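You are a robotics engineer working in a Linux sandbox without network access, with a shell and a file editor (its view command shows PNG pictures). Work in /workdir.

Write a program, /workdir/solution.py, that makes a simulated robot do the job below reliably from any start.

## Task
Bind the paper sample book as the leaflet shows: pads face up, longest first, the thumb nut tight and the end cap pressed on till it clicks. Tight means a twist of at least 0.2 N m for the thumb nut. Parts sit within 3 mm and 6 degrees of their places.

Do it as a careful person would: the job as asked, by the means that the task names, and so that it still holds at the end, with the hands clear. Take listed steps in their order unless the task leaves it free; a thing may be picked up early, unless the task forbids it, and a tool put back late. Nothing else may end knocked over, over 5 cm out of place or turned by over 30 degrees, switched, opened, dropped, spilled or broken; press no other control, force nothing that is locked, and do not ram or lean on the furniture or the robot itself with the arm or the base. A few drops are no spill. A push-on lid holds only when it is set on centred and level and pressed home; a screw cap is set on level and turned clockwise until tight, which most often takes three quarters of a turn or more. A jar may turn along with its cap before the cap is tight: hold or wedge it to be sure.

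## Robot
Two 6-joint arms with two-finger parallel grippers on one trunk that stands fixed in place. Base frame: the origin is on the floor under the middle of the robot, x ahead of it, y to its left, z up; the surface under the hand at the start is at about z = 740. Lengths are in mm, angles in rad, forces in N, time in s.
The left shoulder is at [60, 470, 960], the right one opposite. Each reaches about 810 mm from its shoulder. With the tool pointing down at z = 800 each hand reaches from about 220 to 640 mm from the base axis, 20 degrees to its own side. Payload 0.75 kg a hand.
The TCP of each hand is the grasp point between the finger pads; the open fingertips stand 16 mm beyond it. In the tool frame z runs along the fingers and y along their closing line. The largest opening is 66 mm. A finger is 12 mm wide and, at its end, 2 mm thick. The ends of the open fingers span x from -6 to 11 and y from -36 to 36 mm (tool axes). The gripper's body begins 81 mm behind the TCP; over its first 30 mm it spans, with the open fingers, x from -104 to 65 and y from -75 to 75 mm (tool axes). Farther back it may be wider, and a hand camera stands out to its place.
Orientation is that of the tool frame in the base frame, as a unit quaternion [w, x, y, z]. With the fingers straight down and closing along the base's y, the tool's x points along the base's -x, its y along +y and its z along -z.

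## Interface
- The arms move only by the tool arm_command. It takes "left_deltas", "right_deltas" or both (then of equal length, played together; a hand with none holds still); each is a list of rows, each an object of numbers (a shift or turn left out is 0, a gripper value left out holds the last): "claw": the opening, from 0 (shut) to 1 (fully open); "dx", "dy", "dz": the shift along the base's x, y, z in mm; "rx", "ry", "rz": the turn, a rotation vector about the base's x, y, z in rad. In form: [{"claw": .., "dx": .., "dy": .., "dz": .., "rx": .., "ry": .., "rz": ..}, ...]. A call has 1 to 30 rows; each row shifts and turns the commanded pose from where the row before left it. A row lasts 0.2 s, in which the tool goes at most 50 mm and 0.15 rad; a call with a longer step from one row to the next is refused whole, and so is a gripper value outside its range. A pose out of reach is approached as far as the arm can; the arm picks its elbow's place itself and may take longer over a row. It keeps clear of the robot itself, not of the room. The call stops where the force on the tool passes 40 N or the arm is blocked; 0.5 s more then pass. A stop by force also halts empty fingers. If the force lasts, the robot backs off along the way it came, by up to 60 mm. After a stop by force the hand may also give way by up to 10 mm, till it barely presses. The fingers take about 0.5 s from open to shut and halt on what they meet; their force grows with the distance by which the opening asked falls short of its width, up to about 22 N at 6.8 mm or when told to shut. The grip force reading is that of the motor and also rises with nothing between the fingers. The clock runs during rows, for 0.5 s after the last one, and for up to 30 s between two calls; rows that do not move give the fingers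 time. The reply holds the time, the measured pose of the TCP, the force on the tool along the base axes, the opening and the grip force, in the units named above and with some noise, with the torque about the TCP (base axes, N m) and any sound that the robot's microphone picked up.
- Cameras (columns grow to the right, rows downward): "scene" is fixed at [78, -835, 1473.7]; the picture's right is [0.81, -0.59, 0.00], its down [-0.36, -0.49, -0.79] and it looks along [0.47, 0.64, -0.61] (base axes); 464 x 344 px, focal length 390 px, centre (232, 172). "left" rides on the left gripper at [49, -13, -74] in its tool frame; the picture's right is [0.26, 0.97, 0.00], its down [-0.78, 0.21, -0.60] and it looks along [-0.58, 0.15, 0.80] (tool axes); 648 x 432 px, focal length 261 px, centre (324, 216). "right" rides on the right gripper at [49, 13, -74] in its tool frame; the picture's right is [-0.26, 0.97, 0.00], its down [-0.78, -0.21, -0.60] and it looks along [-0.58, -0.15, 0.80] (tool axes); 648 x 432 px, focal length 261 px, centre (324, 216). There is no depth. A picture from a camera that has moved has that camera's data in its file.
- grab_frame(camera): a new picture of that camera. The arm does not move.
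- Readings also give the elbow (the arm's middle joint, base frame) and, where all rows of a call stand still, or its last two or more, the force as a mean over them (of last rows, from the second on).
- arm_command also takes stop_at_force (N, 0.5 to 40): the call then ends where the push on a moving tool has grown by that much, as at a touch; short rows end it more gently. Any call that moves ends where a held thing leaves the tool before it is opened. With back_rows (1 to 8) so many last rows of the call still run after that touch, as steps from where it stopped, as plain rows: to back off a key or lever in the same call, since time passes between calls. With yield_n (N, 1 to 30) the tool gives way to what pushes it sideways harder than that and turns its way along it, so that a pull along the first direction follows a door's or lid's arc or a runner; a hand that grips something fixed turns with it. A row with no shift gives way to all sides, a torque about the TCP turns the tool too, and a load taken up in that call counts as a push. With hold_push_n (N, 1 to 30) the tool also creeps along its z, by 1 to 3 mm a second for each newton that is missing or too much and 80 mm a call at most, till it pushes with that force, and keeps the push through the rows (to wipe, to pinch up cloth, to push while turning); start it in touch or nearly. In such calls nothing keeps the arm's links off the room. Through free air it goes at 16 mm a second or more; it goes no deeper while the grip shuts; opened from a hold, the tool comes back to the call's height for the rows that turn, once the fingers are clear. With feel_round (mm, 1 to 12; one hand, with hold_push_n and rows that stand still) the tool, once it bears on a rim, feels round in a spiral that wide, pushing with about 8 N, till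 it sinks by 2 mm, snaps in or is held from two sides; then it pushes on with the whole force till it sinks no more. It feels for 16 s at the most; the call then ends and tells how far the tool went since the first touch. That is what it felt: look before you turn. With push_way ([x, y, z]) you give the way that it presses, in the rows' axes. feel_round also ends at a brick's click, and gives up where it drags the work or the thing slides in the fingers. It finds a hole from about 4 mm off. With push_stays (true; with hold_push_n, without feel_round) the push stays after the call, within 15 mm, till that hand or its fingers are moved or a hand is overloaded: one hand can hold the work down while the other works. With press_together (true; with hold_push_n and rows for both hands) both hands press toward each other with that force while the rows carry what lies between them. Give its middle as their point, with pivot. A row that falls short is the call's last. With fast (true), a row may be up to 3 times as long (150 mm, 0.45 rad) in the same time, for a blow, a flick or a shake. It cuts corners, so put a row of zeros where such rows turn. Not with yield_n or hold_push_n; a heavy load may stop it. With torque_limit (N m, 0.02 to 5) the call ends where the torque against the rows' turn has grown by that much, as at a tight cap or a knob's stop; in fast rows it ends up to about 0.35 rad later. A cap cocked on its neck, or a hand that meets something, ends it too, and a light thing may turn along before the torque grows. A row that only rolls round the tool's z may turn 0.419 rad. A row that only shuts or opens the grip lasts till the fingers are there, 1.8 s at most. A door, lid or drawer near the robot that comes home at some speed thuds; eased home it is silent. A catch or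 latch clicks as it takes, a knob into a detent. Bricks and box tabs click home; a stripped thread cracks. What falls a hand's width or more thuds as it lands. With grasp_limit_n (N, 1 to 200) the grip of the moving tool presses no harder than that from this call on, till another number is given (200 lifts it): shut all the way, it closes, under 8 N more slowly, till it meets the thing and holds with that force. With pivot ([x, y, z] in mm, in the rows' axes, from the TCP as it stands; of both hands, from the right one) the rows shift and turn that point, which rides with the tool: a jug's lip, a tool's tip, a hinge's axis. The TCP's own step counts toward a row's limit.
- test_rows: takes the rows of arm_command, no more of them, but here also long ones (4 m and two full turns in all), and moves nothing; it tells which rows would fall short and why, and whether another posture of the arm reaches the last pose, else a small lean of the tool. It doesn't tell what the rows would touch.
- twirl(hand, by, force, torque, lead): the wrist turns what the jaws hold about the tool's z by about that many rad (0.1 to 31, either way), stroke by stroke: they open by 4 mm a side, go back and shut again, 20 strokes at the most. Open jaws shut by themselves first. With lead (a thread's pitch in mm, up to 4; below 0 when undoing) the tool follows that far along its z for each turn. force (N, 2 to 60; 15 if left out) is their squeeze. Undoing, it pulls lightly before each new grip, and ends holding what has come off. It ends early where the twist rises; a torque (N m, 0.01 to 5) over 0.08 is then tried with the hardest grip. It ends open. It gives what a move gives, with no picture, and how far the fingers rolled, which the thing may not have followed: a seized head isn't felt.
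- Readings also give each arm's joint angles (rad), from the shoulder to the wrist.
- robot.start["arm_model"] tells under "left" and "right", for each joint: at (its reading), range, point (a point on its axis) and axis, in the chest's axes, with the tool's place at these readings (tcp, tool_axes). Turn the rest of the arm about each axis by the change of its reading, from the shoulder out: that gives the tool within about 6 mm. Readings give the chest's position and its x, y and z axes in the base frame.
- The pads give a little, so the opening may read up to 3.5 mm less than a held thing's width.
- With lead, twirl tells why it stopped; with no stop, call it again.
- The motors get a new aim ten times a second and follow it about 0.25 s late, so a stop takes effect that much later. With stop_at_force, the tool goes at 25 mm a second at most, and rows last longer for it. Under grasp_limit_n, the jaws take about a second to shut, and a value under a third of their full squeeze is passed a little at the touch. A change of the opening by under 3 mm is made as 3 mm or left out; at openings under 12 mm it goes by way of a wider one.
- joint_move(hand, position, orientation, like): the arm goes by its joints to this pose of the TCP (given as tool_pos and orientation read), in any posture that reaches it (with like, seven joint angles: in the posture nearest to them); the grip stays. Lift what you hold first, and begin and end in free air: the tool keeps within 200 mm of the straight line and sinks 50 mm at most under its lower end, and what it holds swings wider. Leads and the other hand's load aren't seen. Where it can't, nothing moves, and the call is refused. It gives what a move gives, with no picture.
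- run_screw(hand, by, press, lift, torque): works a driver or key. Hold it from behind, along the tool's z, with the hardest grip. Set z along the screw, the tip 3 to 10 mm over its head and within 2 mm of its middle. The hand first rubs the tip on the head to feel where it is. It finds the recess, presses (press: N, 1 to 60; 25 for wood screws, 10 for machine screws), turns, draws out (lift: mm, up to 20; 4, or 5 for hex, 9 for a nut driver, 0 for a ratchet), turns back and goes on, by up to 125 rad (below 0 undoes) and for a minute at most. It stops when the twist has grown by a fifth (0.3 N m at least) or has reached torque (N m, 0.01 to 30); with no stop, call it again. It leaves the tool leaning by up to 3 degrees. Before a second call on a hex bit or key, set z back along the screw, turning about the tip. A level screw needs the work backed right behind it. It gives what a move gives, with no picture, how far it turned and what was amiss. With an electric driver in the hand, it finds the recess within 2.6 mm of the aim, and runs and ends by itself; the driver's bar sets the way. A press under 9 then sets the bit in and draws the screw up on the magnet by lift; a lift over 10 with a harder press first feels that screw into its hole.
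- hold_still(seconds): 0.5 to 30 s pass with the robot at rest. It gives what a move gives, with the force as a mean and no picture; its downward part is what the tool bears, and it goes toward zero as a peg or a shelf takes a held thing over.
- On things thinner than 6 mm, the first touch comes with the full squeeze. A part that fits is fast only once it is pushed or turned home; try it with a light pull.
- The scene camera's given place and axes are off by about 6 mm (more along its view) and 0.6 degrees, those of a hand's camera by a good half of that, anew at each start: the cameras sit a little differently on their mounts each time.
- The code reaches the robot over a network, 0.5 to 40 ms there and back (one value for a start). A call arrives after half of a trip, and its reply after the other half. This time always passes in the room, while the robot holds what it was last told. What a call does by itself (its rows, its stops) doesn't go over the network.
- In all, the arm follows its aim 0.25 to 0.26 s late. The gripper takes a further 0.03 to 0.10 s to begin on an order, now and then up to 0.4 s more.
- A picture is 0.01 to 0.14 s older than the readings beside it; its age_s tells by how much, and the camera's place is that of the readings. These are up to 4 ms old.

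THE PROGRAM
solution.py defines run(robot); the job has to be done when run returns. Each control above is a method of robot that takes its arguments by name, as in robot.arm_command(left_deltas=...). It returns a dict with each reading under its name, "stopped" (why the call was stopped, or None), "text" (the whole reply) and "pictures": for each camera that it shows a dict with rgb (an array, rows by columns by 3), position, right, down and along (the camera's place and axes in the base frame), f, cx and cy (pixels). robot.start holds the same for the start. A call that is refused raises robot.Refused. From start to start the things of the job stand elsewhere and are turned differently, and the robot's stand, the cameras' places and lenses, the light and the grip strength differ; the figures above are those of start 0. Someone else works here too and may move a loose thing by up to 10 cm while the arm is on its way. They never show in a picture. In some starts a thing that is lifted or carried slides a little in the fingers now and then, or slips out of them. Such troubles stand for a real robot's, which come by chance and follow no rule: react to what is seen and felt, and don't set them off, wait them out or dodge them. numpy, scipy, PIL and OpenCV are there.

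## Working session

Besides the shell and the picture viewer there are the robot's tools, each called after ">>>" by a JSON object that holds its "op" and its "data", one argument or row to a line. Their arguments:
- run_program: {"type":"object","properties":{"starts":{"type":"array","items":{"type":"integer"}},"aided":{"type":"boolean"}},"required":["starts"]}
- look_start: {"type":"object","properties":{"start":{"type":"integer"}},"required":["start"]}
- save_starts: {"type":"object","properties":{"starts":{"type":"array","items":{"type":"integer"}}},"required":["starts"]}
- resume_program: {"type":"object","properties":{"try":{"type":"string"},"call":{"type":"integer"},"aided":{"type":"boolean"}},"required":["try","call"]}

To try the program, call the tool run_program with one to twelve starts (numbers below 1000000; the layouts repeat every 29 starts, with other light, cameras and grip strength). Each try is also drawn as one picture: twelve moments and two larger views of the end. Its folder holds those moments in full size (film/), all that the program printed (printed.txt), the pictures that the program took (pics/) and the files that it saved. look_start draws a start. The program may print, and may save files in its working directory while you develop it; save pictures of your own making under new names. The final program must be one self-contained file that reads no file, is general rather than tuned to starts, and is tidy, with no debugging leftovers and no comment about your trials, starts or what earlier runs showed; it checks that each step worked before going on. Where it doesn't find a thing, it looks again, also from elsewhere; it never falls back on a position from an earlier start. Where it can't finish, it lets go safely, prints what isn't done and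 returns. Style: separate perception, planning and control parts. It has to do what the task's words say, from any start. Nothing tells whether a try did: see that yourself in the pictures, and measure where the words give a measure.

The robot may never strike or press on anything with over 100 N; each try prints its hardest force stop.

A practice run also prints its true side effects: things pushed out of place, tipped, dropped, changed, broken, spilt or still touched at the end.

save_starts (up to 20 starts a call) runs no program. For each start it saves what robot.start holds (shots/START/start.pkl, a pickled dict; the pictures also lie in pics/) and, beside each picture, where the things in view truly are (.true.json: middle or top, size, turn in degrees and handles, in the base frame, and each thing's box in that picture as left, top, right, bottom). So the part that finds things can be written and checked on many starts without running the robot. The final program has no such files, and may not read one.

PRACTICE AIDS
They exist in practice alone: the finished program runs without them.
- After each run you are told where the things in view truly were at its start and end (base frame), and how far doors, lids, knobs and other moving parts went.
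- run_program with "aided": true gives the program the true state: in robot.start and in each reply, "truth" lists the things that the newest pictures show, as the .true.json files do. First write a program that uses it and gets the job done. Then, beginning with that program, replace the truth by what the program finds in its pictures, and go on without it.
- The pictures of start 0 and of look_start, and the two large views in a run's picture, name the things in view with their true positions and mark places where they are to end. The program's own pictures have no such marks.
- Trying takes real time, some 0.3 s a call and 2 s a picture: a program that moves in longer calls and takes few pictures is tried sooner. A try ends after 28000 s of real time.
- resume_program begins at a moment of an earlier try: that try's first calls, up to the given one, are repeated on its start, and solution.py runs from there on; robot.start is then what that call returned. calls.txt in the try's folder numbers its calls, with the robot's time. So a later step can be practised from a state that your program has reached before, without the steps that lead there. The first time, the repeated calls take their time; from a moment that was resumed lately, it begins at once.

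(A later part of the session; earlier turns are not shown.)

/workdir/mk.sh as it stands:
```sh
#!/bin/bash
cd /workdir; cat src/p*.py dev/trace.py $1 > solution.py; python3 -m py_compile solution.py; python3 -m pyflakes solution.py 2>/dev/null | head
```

```bash
cd /workdir; cat src/p50_planning.py; cat dev/trace.py; cat dev/sm.py; cat dev/nn.sh
```

```text
# =============================================================================
# Planning: grasps, clearance, routes for the parts, and places to look from.
# =============================================================================

FULL_OPENING = 66.0
DOWN = pose(np.diag([-1.0, 1.0, -1.0]))  # fingers straight down, the camera toward -x
TIP_CORNERS = np.array([[7.7, 0.0, 15.8], [-2.5, 0.0, 15.0]])
HAND_BODY = np.array([[-104.0, -75.0, -220.0], [65.0, 75.0, -81.0]])
CAMERA_BODY = np.array([[45.0, -40.0, -81.0], [72.0, 40.0, -68.0]])
HAND_CORNERS = np.array([[0.0, 75, -81], [0, -75, -81], [55, 0, -65], [-104, 0, -111], [-28, 0, -81], [0, 36, 10], [0, -36, 10]])
TRUNK = (192.0, 866.0)  # the robot keeps its hands ahead of this x while they are below this z
HOVER = 45.0
NUT_GRIP = 20.5  # height of the TCP over the nut's underside as it is turned


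@dataclass(eq=False)
class Grasp:
    tool: np.ndarray  # in the part's frame
    width: float
    cost: float
    binding: bool  # whether the part can go on the posts in this grasp
    up: np.ndarray  # the part's direction that has to point up

    @property
    def opening(self):
        return min(FULL_OPENING, self.width + 18.0)


def grasps_for(part):
    """Edge grasps: the tool leans about its closing line, away from the camera's side if positive."""
    body, (long, wide, thick), middle = part.body, part.size, part.body.middle[2]
    if body.round:
        holds = [(0.0, turn, wide, True) for turn in np.arange(24) * np.pi / 12]
    else:
        spots = [3.0, POST_PITCH / 2] + ([25.0] if part is PLATE else [body.middle[0], body.high[0] - 14.0])
        holds = [(x, turn, wide, x in spots[:2]) for x in spots for turn in (0.0, np.pi)]
        holds += [(body.middle[0], turn, long, False) for turn in (-np.pi / 2, np.pi / 2) if long < 60.0]
    quarters = range(4) if body.round else (0, 2) if part.labelled else (0,)  # by which the part may have tumbled
    grasps = []
    for (x, turn, width, binding), quarter, lean in product(holds, quarters, np.arange(-0.8, 0.7, 0.2).round(1)):
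        if quarter:
            depth, cost, binding = min(4.0, thick / 2 - 0.3), 2.0 * (0.8 - abs(lean)), False
        else:
            depth = middle - (max(2.0, body.low[2] - 0.5) if body.round else 0.3)
            cost = 2.0 * (lean - 0.2 * (not body.round)) ** 2 + abs(x - body.middle[0]) / 60.0
            binding &= lean == 0.0 if body.round else abs(lean) < 0.5
        stance = shift(x, 0.0, middle) @ spin(2, turn) @ spin(1, quarter * np.pi / 2)
        aslant = spin(1, lean) @ DOWN @ shift(0.0 if body.round else -FINGERTIP[0])
        back = (-depth - carry(aslant, TIP_CORNERS)[:, 2].min()) / np.cos(lean)
        grasps.append(Grasp(stance @ aslant @ shift(z=-back), width, cost, binding, stance[:3, 2]))
    return grasps


def strain(chain, tools, reserve=14.0):
    """How near tool poses come to the arm's limits and singularities; infinite beyond them."""
    q, spare = chain.solve(tools)
    corners = HAND_CORNERS @ np.swapaxes(tools[..., :3, :3], -1, -2) + tools[..., None, :3, 3]
    apart = np.minimum((corners[..., ::2] - TRUNK).max(axis=-1).min(axis=-1),
                       length(tools[..., :2, 3] - chain.base[:2, 3]) - 215.0)
    room = np.minimum(q - chain.limits[:, 0], chain.limits[:, 1] - q)
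    room[..., 4] = np.minimum(room[..., 4], q[..., 4] - 0.2)
    cost = (np.exp(-np.maximum(room, 0.0) / 0.15).sum(axis=-1) + np.exp(-np.maximum(spare, 0.0) / 30.0)
            + np.exp(-np.maximum(apart, 0.0) / 15.0) + 0.2 * q[..., 3] ** 2)
    return np.where((room.min(axis=-1) > 0.025) & (spare > reserve) & (apart > 0.0) & (np.abs(q[..., 3]) < 2.0), cost, np.inf)


def clearance(tools, opening, points, shut=None, load=None):
    """Least distance from the hand at these poses to the points, the table and the leaflet at its back.

    The fingers count from their opening to shut; load is a held part and its pose in the tool frame.
    """
    tools = tools.reshape(-1, 4, 4)
    corners = np.array(list(product(*HAND_BODY.T)) + list(product(*CAMERA_BODY.T)))
    if load:
        corners = np.vstack([corners, carry(load[1], np.array(list(product(*zip(load[0].body.low, load[0].body.high)))))])
    corners = corners @ tools[:, :3, :3].transpose(0, 2, 1) + tools[:, None, :3, 3]
    height = corners[..., 2] - TABLE
    least = np.minimum(height, 0.8 * (735.0 + 0.7 * height - corners[..., 0])).min(axis=1)
    if len(points) == 0:
        return least

    def outside(box, spots):
        return np.maximum(box[0] - spots, spots - box[1]).max(axis=-1)

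    seen = (points.astype(np.float32) - tools[:, None, :3, 3]) @ tools[:, :3, :3]
    x, y, back = seen[..., 0], np.abs(seen[..., 1]), FINGERTIP[2] - seen[..., 2]
    inner = np.reshape(opening if shut is None else shut, (-1, 1)) / 2
    outer = np.reshape(opening, (-1, 1)) / 2 + 3.0
    fingers = np.max([-back, -3.0 - 0.36 * back - x, x - 8.0 - 0.2 * back, inner - y, y - outer - 0.43 * back], axis=0)
    gaps = [fingers, outside(HAND_BODY, seen), outside(CAMERA_BODY, seen)]
    if load:
        gaps.append(load[0].body.outside(carry(inverse(load[1]), seen)))
    return np.minimum(least, np.min(gaps, axis=(0, 2)))


def backed(tools, distance):
    return tools @ shift(z=-distance)


def sight(target, turn, lean, distance, angle=0.3):
    """A tool pose whose camera has the target at a distance, and at an angle from the fingers' direction."""
    ahead = np.array([49.0 - distance * np.sin(angle), 0.0, -75.0 + distance * np.cos(angle)])
    return shift(*target) @ spin(2, turn) @ spin(1, lean) @ DOWN @ shift(*-ahead)


def release_height(part, grip=None):
    """A part is let go just over its seat, with the fingertips clear of that and the hand clear of the tall post."""
    tips = 0.0 if grip is None else carry(inverse(grip), TIP_CORNERS)[:, 2].min()
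    return max(SEATS[part] + 1.5, 8.0) + max(0.0, -tips)


@dataclass
class Route:
    hand: str
    grasp: Grasp
    cost: float
    spot: np.ndarray = None  # where the part is put down on its way; None if it goes to the posts


@dataclass
class Pull:
    hand: str
    tool: np.ndarray  # with the fingertips on the part's top
    step: np.ndarray
    blocker: Thing  # what has to be taken out of the way first, if anything


class Planner:
    def __init__(self, world, eyes):
        self.world, self.eyes = world, eyes
        self.grasps = {part: grasps_for(part) for part in PARTS + [POST]}
        self.setbacks = {}  # part: grasps that have failed on it where it lies

    def obstacles(self, without=(), near=None, within=260.0):
        places = [(thing, T) for thing, T in self.eyes.places() if thing not in without]
        points = np.vstack([carry(T, solid.skin()) for thing, T in places for solid in thing.solids] + [np.zeros((0, 3))])
        return points if near is None else points[length(points[:, :2] - near[:2]) < within]

    def pick_costs(self, hand, part, T, points=None):
        """What each of a part's grasps costs a hand where the part lies at T, among obstacles if those are given."""
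        chain, grasps = self.world.chain(hand), self.grasps[part]
        held = np.array([grasp.tool for grasp in grasps])
        tools = T @ held
        costs = strain(chain, tools) + 0.3 * strain(chain, backed(tools, HOVER), 6.0) + [grasp.cost for grasp in grasps]
        upward = np.array([grasp.up for grasp in grasps]) @ T[2, :3]
        costs[upward < upward.max() - 0.02] = np.inf
        for failed in self.setbacks.get(part, []):
            costs += 2.0 * (np.abs(held[:, :3, 1] @ failed.tool[:3, 1]) > 0.9) + [grasp is failed for grasp in grasps]
        fit = np.flatnonzero(np.isfinite(costs))
        if len(fit) and points is not None:
            tools = tools[fit]
            openings, widths = np.array([[grasps[k].opening, grasps[k].width] for k in fit]).T
            foot = carry(T, part.hull())[:, 2].min()
            room = clearance(tools, openings, points if foot > REST - 6.0 else np.vstack([points, self.eyes.rails]), widths)
            tips = (tools[:, 2, :3] @ TIP_CORNERS.T).min(axis=1) + tools[:, 2, 3] - np.abs(tools[:, 2, 1]) * openings / 2
            sunk = np.maximum(0.0, min(TABLE, foot) - tips)
            costs[fit] += np.where((room > 1.0) & (sunk < 2.6), 4.0 * np.exp(-np.abs(room) / 4.0) + 1.5 * sunk, np.inf)
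        return costs

    def bind_costs(self, hand, part, stand):
        """What it costs a hand to bring a part down the posts in each of its grasps."""
        chain, grasps = self.world.chain(hand), self.grasps[part]
        held = np.array([grasp.tool for grasp in grasps])
        costs = np.where([grasp.binding for grasp in grasps], 0.0, np.inf)
        for height in (release_height(part), TALL_POST + 25.0):
            if part.body.round:
                costs += strain(chain, self.upright(hand, carry(stand, height * UP) + held[0, 2, 3] * UP, 0.0))
            else:
                costs += strain(chain, stand @ shift(z=height) @ held)
        if not part.body.round:
            costs += 1.5 * (held[:, 0, 0] > 0)  # the tall post is best seen on the camera's side
            costs += (held @ np.r_[FINGERTIP, 1.0])[:, 0] / 8.0  # a touch on the post tilts a part that is held far from it
        return costs

    def upright(self, hand, point, roll):
        """The tool straight down at a point, with its last joint at the given angle."""
        T = shift(*point) @ DOWN
        return T @ spin(2, roll - self.world.chain(hand).solve(T)[0][5])

    def can_bind(self, hand, stand):
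        return all(np.isfinite(self.bind_costs(hand, part, stand)).any() for part in (SLABS[0], PLATE, NUT))

    def route(self, part, hands, to_posts=True, favoured=None):
        """The cheapest way for one of the hands to take a part to the posts, or else to a handier spot."""
        stand, T, grasps = self.world.poses[STAND], self.world.poses[part], self.grasps[part]
        bonus = [2.0 * (grasp is favoured) for grasp in grasps]
        picks = {hand: self.pick_costs(hand, part, T, self.obstacles([part], T[:3, 3])) - bonus for hand in hands}
        routes = []
        for hand in hands if to_posts else ():
            costs = picks[hand] + self.bind_costs(hand, part, stand)
            routes.append(Route(hand, grasps[costs.argmin()], costs.min()))
        if all(route.cost > 12.0 for route in routes):
            spots, spot_costs = self.spots(part, T)
            for hand in hands:
                for k in np.argsort(picks[hand])[:40]:
                    if 8.0 + picks[hand][k] < min([route.cost for route in routes] + [np.inf]) and len(spots):
                        cost, spot = self.landing(hand, part, inverse(grasps[k].tool), spots, spot_costs)
                        routes.append(Route(hand, grasps[k], 8.0 + picks[hand][k] + cost, spot))
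        return min((route for route in routes if np.isfinite(route.cost)), key=lambda route: route.cost, default=None)

    def aside(self, arm):
        """Where to let go of the held part, as it now sits in the fingers; None if there is no room."""
        spots, costs = self.spots(arm.held, arm.tool())
        return self.landing(arm.hand, arm.held, arm.grip, spots, np.minimum(costs, 30.0))[1]

    def landing(self, hand, part, grip, spots, spot_costs):
        """The cost and the pose in which a hand best lets a part go on one of the spots.

        Where the hand cannot set it level, it stands tipped about the closing line and falls the rest.
        """
        hull, points, held = part.hull(), self.obstacles([part]), inverse(grip)
        steps = 9 if part.body.round else 6
        for tip in sorted(0.2 * np.arange(-steps, steps + 1), key=abs):
            turn = pose(rotation(tip * grip[1, :3]))
            foot = hull[carry(turn, hull)[:, 2].argmin()]
            tipped = shift(*foot[:2]) @ turn @ shift(*-foot)
            tool = shift(z=TABLE) @ tipped @ held
            lift = max(0.0, TABLE - carry(tool, TIP_CORNERS)[:, 2].min(), 8.0 - clearance(tool, FULL_OPENING, [])[0])
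            if lift < 5.0:
                poses = spots @ shift(z=lift) @ tipped
                costs = spot_costs + strain(self.world.chain(hand), poses @ held) + 4.0 * abs(tip) + lift / 3.0
                for k in np.argsort(costs)[:10]:
                    if np.isfinite(costs[k]) and clearance(poses[k] @ held, FULL_OPENING, points)[0] > 4.0:
                        return costs[k], poses[k]
        return np.inf, None

    def spots(self, part, near):
        """Free places on the table from which a hand can bind the part, and their costs."""
        body = part.body
        yaws = np.arange(12) * np.pi / 6
        spots = np.array([level(x, y, TABLE, yaw) for x in np.arange(260.0, 520.0, 24.0)
                          for y in np.arange(-480.0, 481.0, 24.0) for yaw in yaws]) @ shift(-body.middle[0])
        outline = body.skin()[::3] @ spots[:, :3, :3].transpose(0, 2, 1) + spots[:, None, :3, 3]
        room = self.eyes.floor.room(outline, self.obstacles([part])).min(axis=1)
        spots, room = spots[room > 18.0], room[room > 18.0]
        costs = np.full(len(spots), np.inf)
        if STAND not in self.world.poses:
            return spots, costs
        for hand in self.world.nominal:
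            bind = self.bind_costs(hand, part, self.world.poses[STAND])
            bind = np.minimum(bind, bind.min() + 9.0)  # in another grasp the hand has to move it once more
            for k in np.argsort(bind)[:1 if body.round else None]:
                if np.isfinite(bind[k]):
                    grasp = self.grasps[part][k]
                    costs = np.minimum(costs, bind[k] + grasp.cost + strain(self.world.chain(hand), spots @ grasp.tool, 20.0))
        costs += 4.0 * np.exp(-(room - 22.0) / 15.0) + length(spots[:, :2, 3] - near[:2, 3]) / 500.0
        costs += 3.0 * np.exp(-(length(spots[:, :2, 3] - self.world.poses[STAND][:2, 3]) - 60.0) / 30.0)
        return spots, costs

    def fingertips_on(self, part):
        """A hand and its pose with the fingertips on a part's top, if one reaches there."""
        T = self.world.poses[part]
        top = carry(T, part.body.middle + part.size[2] / 2 * UP)
        hand = min(self.world.nominal, key=lambda h: length(top - self.world.nominal[h].base[:3, 3]))
        chain = self.world.chain(hand)
        outward = np.arctan2(*(top - chain.base[:3, 3])[1::-1])
        leans, turns = np.array(list(product(np.arange(-0.9, 0.0, 0.1), np.arange(-2, 4) * np.pi / 6))).T
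        tools = shift(*top) @ spin(2, outward + turns) @ spin(1, leans) @ DOWN @ shift(*-TIP_CORNERS[0])
        costs = (3.0 * strain(chain, tools, 6.0) + strain(chain, shift(z=25.0) @ tools, 3.0) - leans + 0.5 * np.abs(turns)
                 + np.exp(-clearance(tools, 20.0, self.obstacles([part], top)) / 3.0))
        return (hand, tools[costs.argmin()]) if np.isfinite(costs.min()) else None

    def pull(self, part, staying=()):
        """For a part that no hand can take where it lies: how to slide it to where one can."""
        T, touch = self.world.poses[part], self.fingertips_on(part)
< truncated lines 268-310 >
...  for _, x, step, T in sorted(options, key=lambda option: option[0])[:20]:
            if x > 0.0 and stack > SHORT_POST - 15.0:
                continue
            post, choices = stand @ shift(x, 0.0, stack), []
            for hand in self.world.nominal:
                costs = self.pick_costs(hand, POST, post, self.obstacles()) + self.pick_costs(hand, POST, shift(*step) @ post)
                costs -= [3.0 * abs((post @ grasp.tool)[:3, 1] @ unit(step)) for grasp in self.grasps[POST]]  # a jaw pushes it
                choices.append((costs.min(), hand, self.grasps[POST][costs.argmin()]))
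            cost, hand, grasp = min(choices, key=lambda choice: choice[0])
            if np.isfinite(cost):
                return hand, post @ grasp.tool, step, T
        return None

    def lifted(self, arm):
        """The tool pose that has a part just taken up in free air, off the posts if it hung on them."""
        tool, stand = arm.tool(), self.world.poses[STAND]
        posts = carry(inverse(tool @ arm.grip) @ stand, np.array([[0.0, 0.0, 0.0], [POST_PITCH, 0.0, 0.0]]))
        posts[:, 2] = 0.0
        if arm.held.body.outside(posts).min() < 0.0:
            return shift(z=stand[2, 3] + TALL_POST + 20.0 - (tool @ arm.grip)[2, 3]) @ tool
        for inward in (0.0, 6.0, 12.0):
            lifted = shift(*inward * unit(arm.chain.base[:2, 3] - tool[:2, 3]), 35.0) @ tool
            if np.isfinite(strain(arm.chain, lifted)):
                break
        return lifted

    @staticmethod
    def raised(chain, tool, z, spare=6.0):
        """A tool pose lifted to a height, and drawn in as far as it must be to stay within reach."""
        T = shift(z=z - tool[2, 3]) @ tool
        T[:2, 3] += unit(chain.base[:2, 3] - T[:2, 3]) * max(0.0, spare - chain.solve(T)[1])
        return T

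    def path(self, arm, goal):
        """Postures by which an arm gets to a goal posture without touching anything."""
        chain, points = arm.chain, self.obstacles([arm.held])
        load = arm.held and (arm.held, arm.grip)

        def room(a, b):
            count = int(np.abs(b - a).max() / 0.07) + 2
            tools = np.array([chain.tool(q) for q in np.linspace(a, b, count)])
            return clearance(tools, arm.opening, points, load=load).min()

        def high(q, z):
            T = chain.tool(q)
            if T[2, 3] > z - 10.0:
                return q
            up = chain.solve(self.raised(chain, T, z, 20.0))[0]
            return up if np.abs(up - q)[[3, 5]].max() < 0.8 else np.r_[up[:3], q[3:]]

        wanted = min(25.0, room(arm.q, arm.q) - 3.0, room(goal, goal) - 3.0)
        for z in (0.0, 840.0, 890.0, 930.0, 970.0, 1020.0):
            first, last = high(arm.q, z), high(goal, z)
            for way in ([first, goal], [last, goal], [first, last, goal]):
                way = [b for a, b in zip([arm.q] + way, way) if a is not b]
                if all(room(a, b) >= wanted for a, b in zip([arm.q] + way, way)):
                    return way
        return way

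    def views(self, arm, thing, near, tools=None, wide=False):
        """Tool poses from which a hand sees a thing well, the best and nearest to the pose near first."""
        chain, T = arm.chain, self.world.poses[thing]
        if tools is None:
            target = carry(T, np.array([14.0, 0.0, 50.0]) if thing is STAND else thing.body.middle)
            if near is not None and length(near[:2, 3] - target[:2]) < 90.0:
                target[:2] = (target[:2] + near[:2, 3]) / 2
            tools = np.array([sight(target, turn, lean, distance) for turn in np.arange(12) * np.pi / 6
                              for lean in (0.3, 0.0, -0.3) for distance in ((260.0, 330.0) if wide else (150.0, 200.0, 280.0))])
            tools = tools if near is None or wide else np.vstack([[backed(near, HOVER)], tools])
        q = arm.q if near is None else chain.solve(near)[0]
        costs = 0.1 * strain(chain, tools) + 0.1 * length((chain.solve(tools)[0] - q) * [2, 2, 2, 1, 1, 1])
        load = arm.held and (arm.held, arm.grip)
        points = self.obstacles([arm.held], T[:3, 3], 400.0)
        view, rated = self.eyes.view(arm), []
        for k in np.argsort(costs)[:30]:
            if np.isfinite(costs[k]) and clearance(tools[k], arm.opening, points, load=load)[0] > 14.0:
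                view.camera = tools[k] @ self.world.mounts[arm.hand]
                rated.append((costs[k] + view.doubt(self.eyes.look_of(thing), T, self.eyes.screens(thing, arm, tools[k])), k))
        return [tools[k] for _, k in sorted(rated)]

    def sweep(self, shifted=0.0, busy=()):
        """Hands and tool poses from which the whole table is seen, strip by strip; busy hands are the last choice."""
        rows = (300.0, 400.0, 500.0, 600.0, 700.0)
        for usual, y, xs in (("left", 230.0, rows), ("right", -110.0, rows[::-1]), ("right", -460.0, rows)):
            for x in xs:
                target = np.array([x + shifted, y + shifted, TABLE])
                tools = np.array([sight(target, shifted / 150.0, lean, 410.0, 0.2) for lean in np.arange(0.2, -0.7, -0.1)])
                for hand in sorted(self.world.nominal, key=lambda hand: (hand in busy, hand != usual)):
                    costs = strain(self.world.chain(hand), tools) + 0.15 * np.arange(len(tools))
                    if np.isfinite(costs.min()):
                        yield hand, tools[costs.argmin()]
                        break


# ---- development only ----
import pickle as _pickle, time as _time, functools as _ft, traceback as _tb
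np.set_printoptions(precision=2,suppress=True,linewidth=200)
class Recorder:
    def __init__(s,robot):
        s._r=robot; s.start=robot.start; s.Refused=robot.Refused; s.log=[('start',{},robot.start,0.)]; s.t=0; s.notes=[]; s.moves=[]; s.seen={}
    def __getattr__(s,name):
        f=getattr(s._r,name)
        def call(**kw):
            try: r=f(**kw)
            except s.Refused as e:
                s.log.append((name,kw,'refused: '+str(e),0)); note('REFUSED',name,str(e)[:150]); raise
            s.log.append((name,kw,r,_time.process_time())); s.t=r.get('time_s',s.t)
            ex=[l for l in r.get('text','').split('\n') if l and not l.startswith(('left','right','chest','time','stops so','truth'))]
            if ex and name!='grab_frame': note('!',name,*ex)
            for t in r.get('truth',[]):
                c=np.r_[t['centre'],t['yaw'],t['tilt']];n=t['name']
                if not any(k in n for k in('sample','cover','clamp p','thumb','end cap')): continue
                o=s.seen.get(n);s.seen[n]=c
                if o is not None and (np.abs(c-o)>[1.5,1.5,1.5,2.5,2.5]).any(): note('T',n.split()[0] if 'stand' not in n else 'stand',o,'->',c)
            return r
        return call
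_R=None;_depth=[0]
def note(*a):
    _R.notes.append(f"{_R.t:6.1f} #{len(_R.log)-1:<4d}"+' '*_depth[0]+' '.join(_f(x) for x in a))
def _f(x):
    if isinstance(x,Thing): return x.name.split()[0]
    if isinstance(x,Arm): return x.hand[0].upper()
    if isinstance(x,Route): return f"route[{x.hand} c{x.cost:.1f} {_g(x.grasp)} {'' if x.spot is None else _f(x.spot)}]"
    if isinstance(x,Grasp): return _g(x)
    if isinstance(x,Pull): return f'pull[{x.hand} {_f(x.tool)} {x.step} {_f(x.blocker)}]'
    if isinstance(x,Sighting): return f"sh{x.share:.2f} sc{x.score:.2f} sp{x.spill:.2f} mk{x.marks:.2f}"
    if isinstance(x,Picture): return 'pic'
    if isinstance(x,np.ndarray) and x.shape==(4,4): return f"({x[0,3]:.1f},{x[1,3]:.1f},{x[2,3]:.1f} y{np.degrees(heading(x)):.1f} s{np.degrees(min(slope(x),np.pi-slope(x))):.1f})"
    if isinstance(x,float): return f"{x:.2f}"
    if isinstance(x,(list,tuple)): return '['+' '.join(_f(y) for y in x[:5])+']'
    return str(x)
def _g(g):
    d=-g.tool[:3,2];return f"x{g.tool[0,3]:.0f} lean{np.degrees(np.arcsin(g.tool[2,0])):.0f} turn{np.degrees(np.arctan2(-g.tool[0,1],g.tool[1,1])):.0f} w{g.width:.0f}"
def _wrap(cls,name,after=None,enter=True):
    f=getattr(cls,name,None)
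    if f is None: return
    def g(self,*a,**k):
        if enter: note('>',name,*a)
        _depth[0]+=1
        try: r=f(self,*a,**k)
        finally: _depth[0]-=1
        x=after(self,r,*a,**k) if after else [r]
        if x is not None and (after or r is not None): note('<',name,*x)
        return r
    setattr(cls,name,g)
_D=np.array([1,1,1,57.3,57.3,57.3])
for _n in 'bind sweep inspect drag_stand haul pull approach pick recover put_down aim thread check_seat press_on set_aside turn_over restore_stand tighten withdraw'.split(): _wrap(Binder,_n)
_wrap(Binder,'line_up',lambda s,r,arm,*a,**k:[difference(s.offset(arm),np.eye(4))*_D],False)
_wrap(Binder,'reached',lambda s,r,arm,h,*a,**k:[h,r,difference(s.offset(arm),np.eye(4))*_D if arm.held else ''],False)
_tn=Arm.turn
def _tn2(s,turns,*a,**k):
    q=s.q;_tn(s,turns,*a,**k);note('turn',(turns*1e3).round(1),'err',((s.q-q-turns)*1e3).round(1),s.chain.jacobian(q)[:3]@(s.q-q-turns))
Arm.turn=_tn2
import io as _io,os as _os
class _P(_pickle.Pickler):
    def persistent_id(s,o):
        if isinstance(o,Thing): return 'T'+o.name
        if isinstance(o,Recorder): return 'R'
        if isinstance(o,Planner): return 'P'
        if isinstance(o,type) and globals().get(o.__name__) is o and o.__module__==World.__module__: return 'C'+o.__name__
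class _U(_pickle.Unpickler):
    def persistent_load(s,i): return _R if i=='R' else None if i=='P' else globals()[i[1:]] if i[0]=='C' else {t.name:t for t in THINGS+[POST]}[i[1:]]
    def find_class(s,m,n): return globals()[n] if n in('World','Arm','Eyes','Chain','Floor','Route','Grasp') else super().find_class(m,n)
def checkpoint(B,name):
    b=_io.BytesIO();_P(b).dump(dict(vars(B)));import zlib;open(f'cp_{name}.pkl','wb').write(zlib.compress(b.getvalue(),1));note('checkpoint',name)
def restore(path):
    B=Binder.__new__(Binder);vars(B).update(_U(_io.BytesIO(__import__('zlib').decompress(open(path,'rb').read()))).load());B.planner=Planner(B.world,B.eyes);return B
_bd=Binder.bind
def _bd2(s,part):
    if part not in s.eyes.bound: checkpoint(s,part.name.split()[0])
    return _bd(s,part)
Binder.bind=_bd2
_wrap(World,'observe',lambda s,r,hand,th,g:[hand[0],th,g,s.poses[th]],False)
_wrap(Arm,'set_opening',lambda s,r,o:[s,float(o),s.opening] if o==0 else None,False)
_wrap(Arm,'move',lambda s,r,goal,*a,**k:[s,goal,r*_D,s.reply[s.hand+'_force']],False)
_mg=Eyes.measure_grip
def _mg2(s,arm,pic,*a,**k):
    g0=arm.grip;r=_mg(s,arm,pic,*a,**k);note('grip',r,difference(inverse(g0)@arm.grip,np.eye(4))*_D,'tip',carry(inverse(arm.grip),FINGERTIP));return r
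Eyes.measure_grip=_mg2
_ln=Arm.learn
def _ln2(s,aim,way):
    _R.moves.append((s.hand,len(_R.log)-1,s._before,aim,way,s.q,s.lag.copy()));_ln(s,aim,way)
Arm.learn=_ln2
_fo=Arm.follow
def _fo2(s,*a,**k):
    s._before=s.q;return _fo(s,*a,**k)
Arm.follow=_fo2
_wrap(Planner,'pull',None,False);_wrap(Arm,'feel_round');_wrap(Eyes,'on_stand',lambda s,r,arm,pic,part,*a:[part,None if r is None else difference(r,np.eye(4))*_D],False)
_wrap(Arm,'roll',lambda s,r,a,*x,**k:[float(a),r,s.q[5],s.twist(),s.opening],False)
_wrap(Arm,'press',lambda s,r,f:[f,s.tool(),s.reply[s.hand+'_force'],s.heard],False)
_ft0=Picture.fit
def _ft2(s,thing,*a):
    r=_ft0(s,thing,*a)
    if _VERBOSE and r: note('  fit',thing,r,r.pose)
    return r
_VERBOSE=False
Picture.fit=_ft2
_run=run
def run(robot):
    global _R
    _R=Recorder(robot)
    try: _run(_R)
    except Exception: note(_tb.format_exc());print(_tb.format_exc()[-600:])
    finally:
        open('notes.txt','w').write('\n'.join(_R.notes)+'\n')
        _pickle.dump(_R.seen,open('seen.pkl','wb'));_pickle.dump(_R.log,open('log.pkl','wb'));_pickle.dump(_R.moves,open('moves.pkl','wb'));print('cpu',round(_time.process_time()))
"""summary of runs: verdict from the truth, retries and anomalies"""
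import sys,re,glob,pickle,numpy as np,os
np.set_printoptions(precision=1,suppress=True,linewidth=200)
ORD='white pink yellow blue green orange purple cream red cover clamp thumb end'.split()
LEN=[168,157,146,135,124,113,102,91,80,70,56]
def verdict(d):
    last=pickle.load(open(d+'/seen.pkl','rb')) if os.path.exists(d+'/seen.pkl') else None
    if not last: return '?'
    g={('stand' if 'stand' in k else k.split()[0]):v for k,v in last.items()};S=g['stand'];a=np.radians(S[3]);R=np.array([[np.cos(a),np.sin(a)],[-np.sin(a),np.cos(a)]]);bad=[]
    Z=[757.5+7*k for k in range(9)]+[819.5,825,835,853];X=[l/2-14 for l in LEN]+[0,0]
    for n,x,z in zip(ORD,X,Z):
        if n not in g: bad.append(n+'?');continue
        p=g[n];e=np.r_[R@(p[:2]-S[:2])+[70.2-x,0],p[2]-z];y=(p[3]-S[3]+180)%360-180
        if n=='clamp': y=(y+90)%180-90
        if n in('thumb','end'): y=0
        if np.abs(e).max()>3.0 or abs(y)>4 or p[4]>4 or (n=='end' and p[2]>853): bad.append(f'{n}{e}y{y}t{p[4]}')
    return 'OK' if not bad else 'BAD '+' '.join(bad[:3])+(' ...' if len(bad)>3 else '')
for pat in sys.argv[1:]:
  for d in sorted(glob.glob(f'/workdir/runs/{pat}*'),key=lambda d:(d.split('/')[-1][:3],int(d.split('start')[1]))):
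    N=open(d+'/notes.txt').read().split('\n');part=None;ev=[];cnt={}
    for l in N:
        m=re.match(r'\s*([\d.]+) #(\d+) *(.*)',l)
        if not m:
            if 'Error' in l: ev.append(l)
            continue
        i,t=m.group(2),m.group(3)
        def add(x): ev.append(f'{part}#{i}:{x}')
        if t.startswith('> bind'): part=t.split()[2][:3];picks=0
        if t.startswith('> pick'):
            picks+=1
            if picks>2: add('pick%d'%picks)
        if t.startswith('< reached') and 'False' in t: add('miss'+t.split()[2][:2])
        if t.startswith(('> sweep','> pull','> drag','> feel','> set_aside','> turn_over','> restore','> recover')) and part: add(t.split()[1])
        if t.startswith('< aim False') or t.startswith('< check_seat False'): add(t.split()[1]+'F')
        if t.startswith('grip False'): add('gripF')
        if t.startswith('grip True'):
            v=np.array(re.search(r'\[(.*?)\]',t).group(1).split(),float)
            if np.abs(v[:3]).max()>3.0 or np.abs(v[3:]).max()>4: add(f'slid{np.abs(v[:3]).max():.0f}mm{np.abs(v[3:]).max():.0f}deg')
        if t.startswith('!') and not any(k in t for k in('snap','torque grew','since the first')): add(t[2:90].replace('arm_command','').replace('the commanded pose is now the measured one',''))
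        if t.startswith('T '):
            n=t.split()[1];o,c=[np.array(x.split(),float) for x in re.findall(r'\[(.*?)\]',t)]
            if (n[:3]!=part and np.abs(o-c)[:3].max()>6 and (n=='stand' or c[2]<757 and o[2]<757 and n!='white')) or (c[4]>30 and o[4]<=30 and c[2]<775): add(f'T {n}{o}->{c}')
    print(d.split('/')[-1],N[-2].split()[0],verdict(d),open(d+'/printed.txt').read().strip().replace('\n',' | ')[-200:]);print('    ','; '.join(ev[:40]))
#!/bin/bash
# nn.sh run from to [grep -v pattern]
awk -v a=$2 -v b=$3 '{n=substr($2,2)+0} (n>=a && n<=b)' /workdir/runs/$1/notes.txt | grep -v -E "${4:-XXXX}" | sed 's/  */ /g; s/^ *[0-9.]* //' | cut -c1-170
```

```bash
cd /workdir; ./mk.sh; sed -n 262,312p src/p50_planning.py; du -sh runs
```

```text
                 + np.exp(-clearance(tools, 20.0, self.obstacles([part], top)) / 3.0))
        return (hand, tools[costs.argmin()]) if np.isfinite(costs.min()) else None

    def pull(self, part, staying=()):
        """For a part that no hand can take where it lies: how to slide it to where one can."""
        T, touch = self.world.poses[part], self.fingertips_on(part)
        middle, rim = carry(T, part.body.middle), carry(T, part.body.rim[::3])
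        on_rest = rim[:, 2].min() > REST - 6.0
        ways = unit(T[:3, 1] * [[1, 1, 0], [-1, -1, 0]]) if on_rest else circle(12)
        loose = {other: carry(P, other.body.skin()) for other, P in self.world.poses.items()
                 if other not in (part, STAND, *staying)}

        def gaps(step, points):
            return part.body.outside(carry(inverse(T), points - step) * [1, 1, 0])

        options = []
        for cleared, way in product(([], list(loose)), ways) if touch else ():
            points, cost = self.obstacles([part, *cleared], middle, 320.0), 4.0 * bool(cleared)
            for step in np.arange(8.0, 140.0, 8.0)[:, None] * way:
                if (gaps(step, points) < np.minimum(6.0, gaps(0.0, points))).any():
                    break
                swept = (rim + step)[gaps(-step, rim) > 10.0]
                cost += 0.15 + (0.0 if on_rest else 0.3 * (self.eyes.floor.room(swept, points) < 3.0).sum())
                both = [self.pick_costs(touch[0], part, shift(*step - short * way) @ T, points).min() for short in (0.0, 7.0)]
                options.append((cost + max(both), step, cleared))
        cost, step, cleared = min(options, key=lambda option: option[0], default=(np.inf, None, []))
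        blocker = min(cleared, key=lambda other: min(gaps(k * step, loose[other]).min() for k in (0.5, 1.0)), default=None)
        return Pull(*touch, step, blocker) if np.isfinite(cost) else None

    def drag(self):
        """For a stand out of reach: a hand, its grasp on a post, the shift to make, and where the stand ends."""
        stand = self.world.poses[STAND]
        loose = self.obstacles([STAND, *self.eyes.bound], stand[:3, 3], 400.0)
        outline = STAND.body.rim[::4]
        options = []
        for x, way in product((0.0, POST_PITCH), circle(24)):
            T, cost = stand, 0.0
            for step in range(1, 30):
                tail = carry(T, np.array([x + 120.0, 0.0, 0.0]))
                post = carry(stand, np.array([x, 0.0, 0.0])) + 8.0 * step * way
                T = level(*post, np.arctan2(*(tail - post)[1::-1])) @ shift(-x)
                spots = carry(T, outline)
                swept = spots[STAND.body.outside(carry(inverse(stand), spots)) > 12.0]
                cost += 0.1 + 0.03 * (self.eyes.floor.room(swept, loose) < 3.0).sum()
                if min(length(T[:2, 3] - chain.base[:2, 3]) for chain in self.world.nominal.values()) < 548.0:
                    options.append((cost + abs(wrap(heading(T) - heading(stand))), x, 8.0 * step * way, T))
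                    break
        stack = max([20.0] + [T[2, 3] + part.size[2] + 3.0 for part, T in self.eyes.bound.items()])
        for _, x, step, T in sorted(options, key=lambda option: option[0])[:20]:
            if x > 0.0 and stack > SHORT_POST - 15.0:
                continue
7.1G	runs
```

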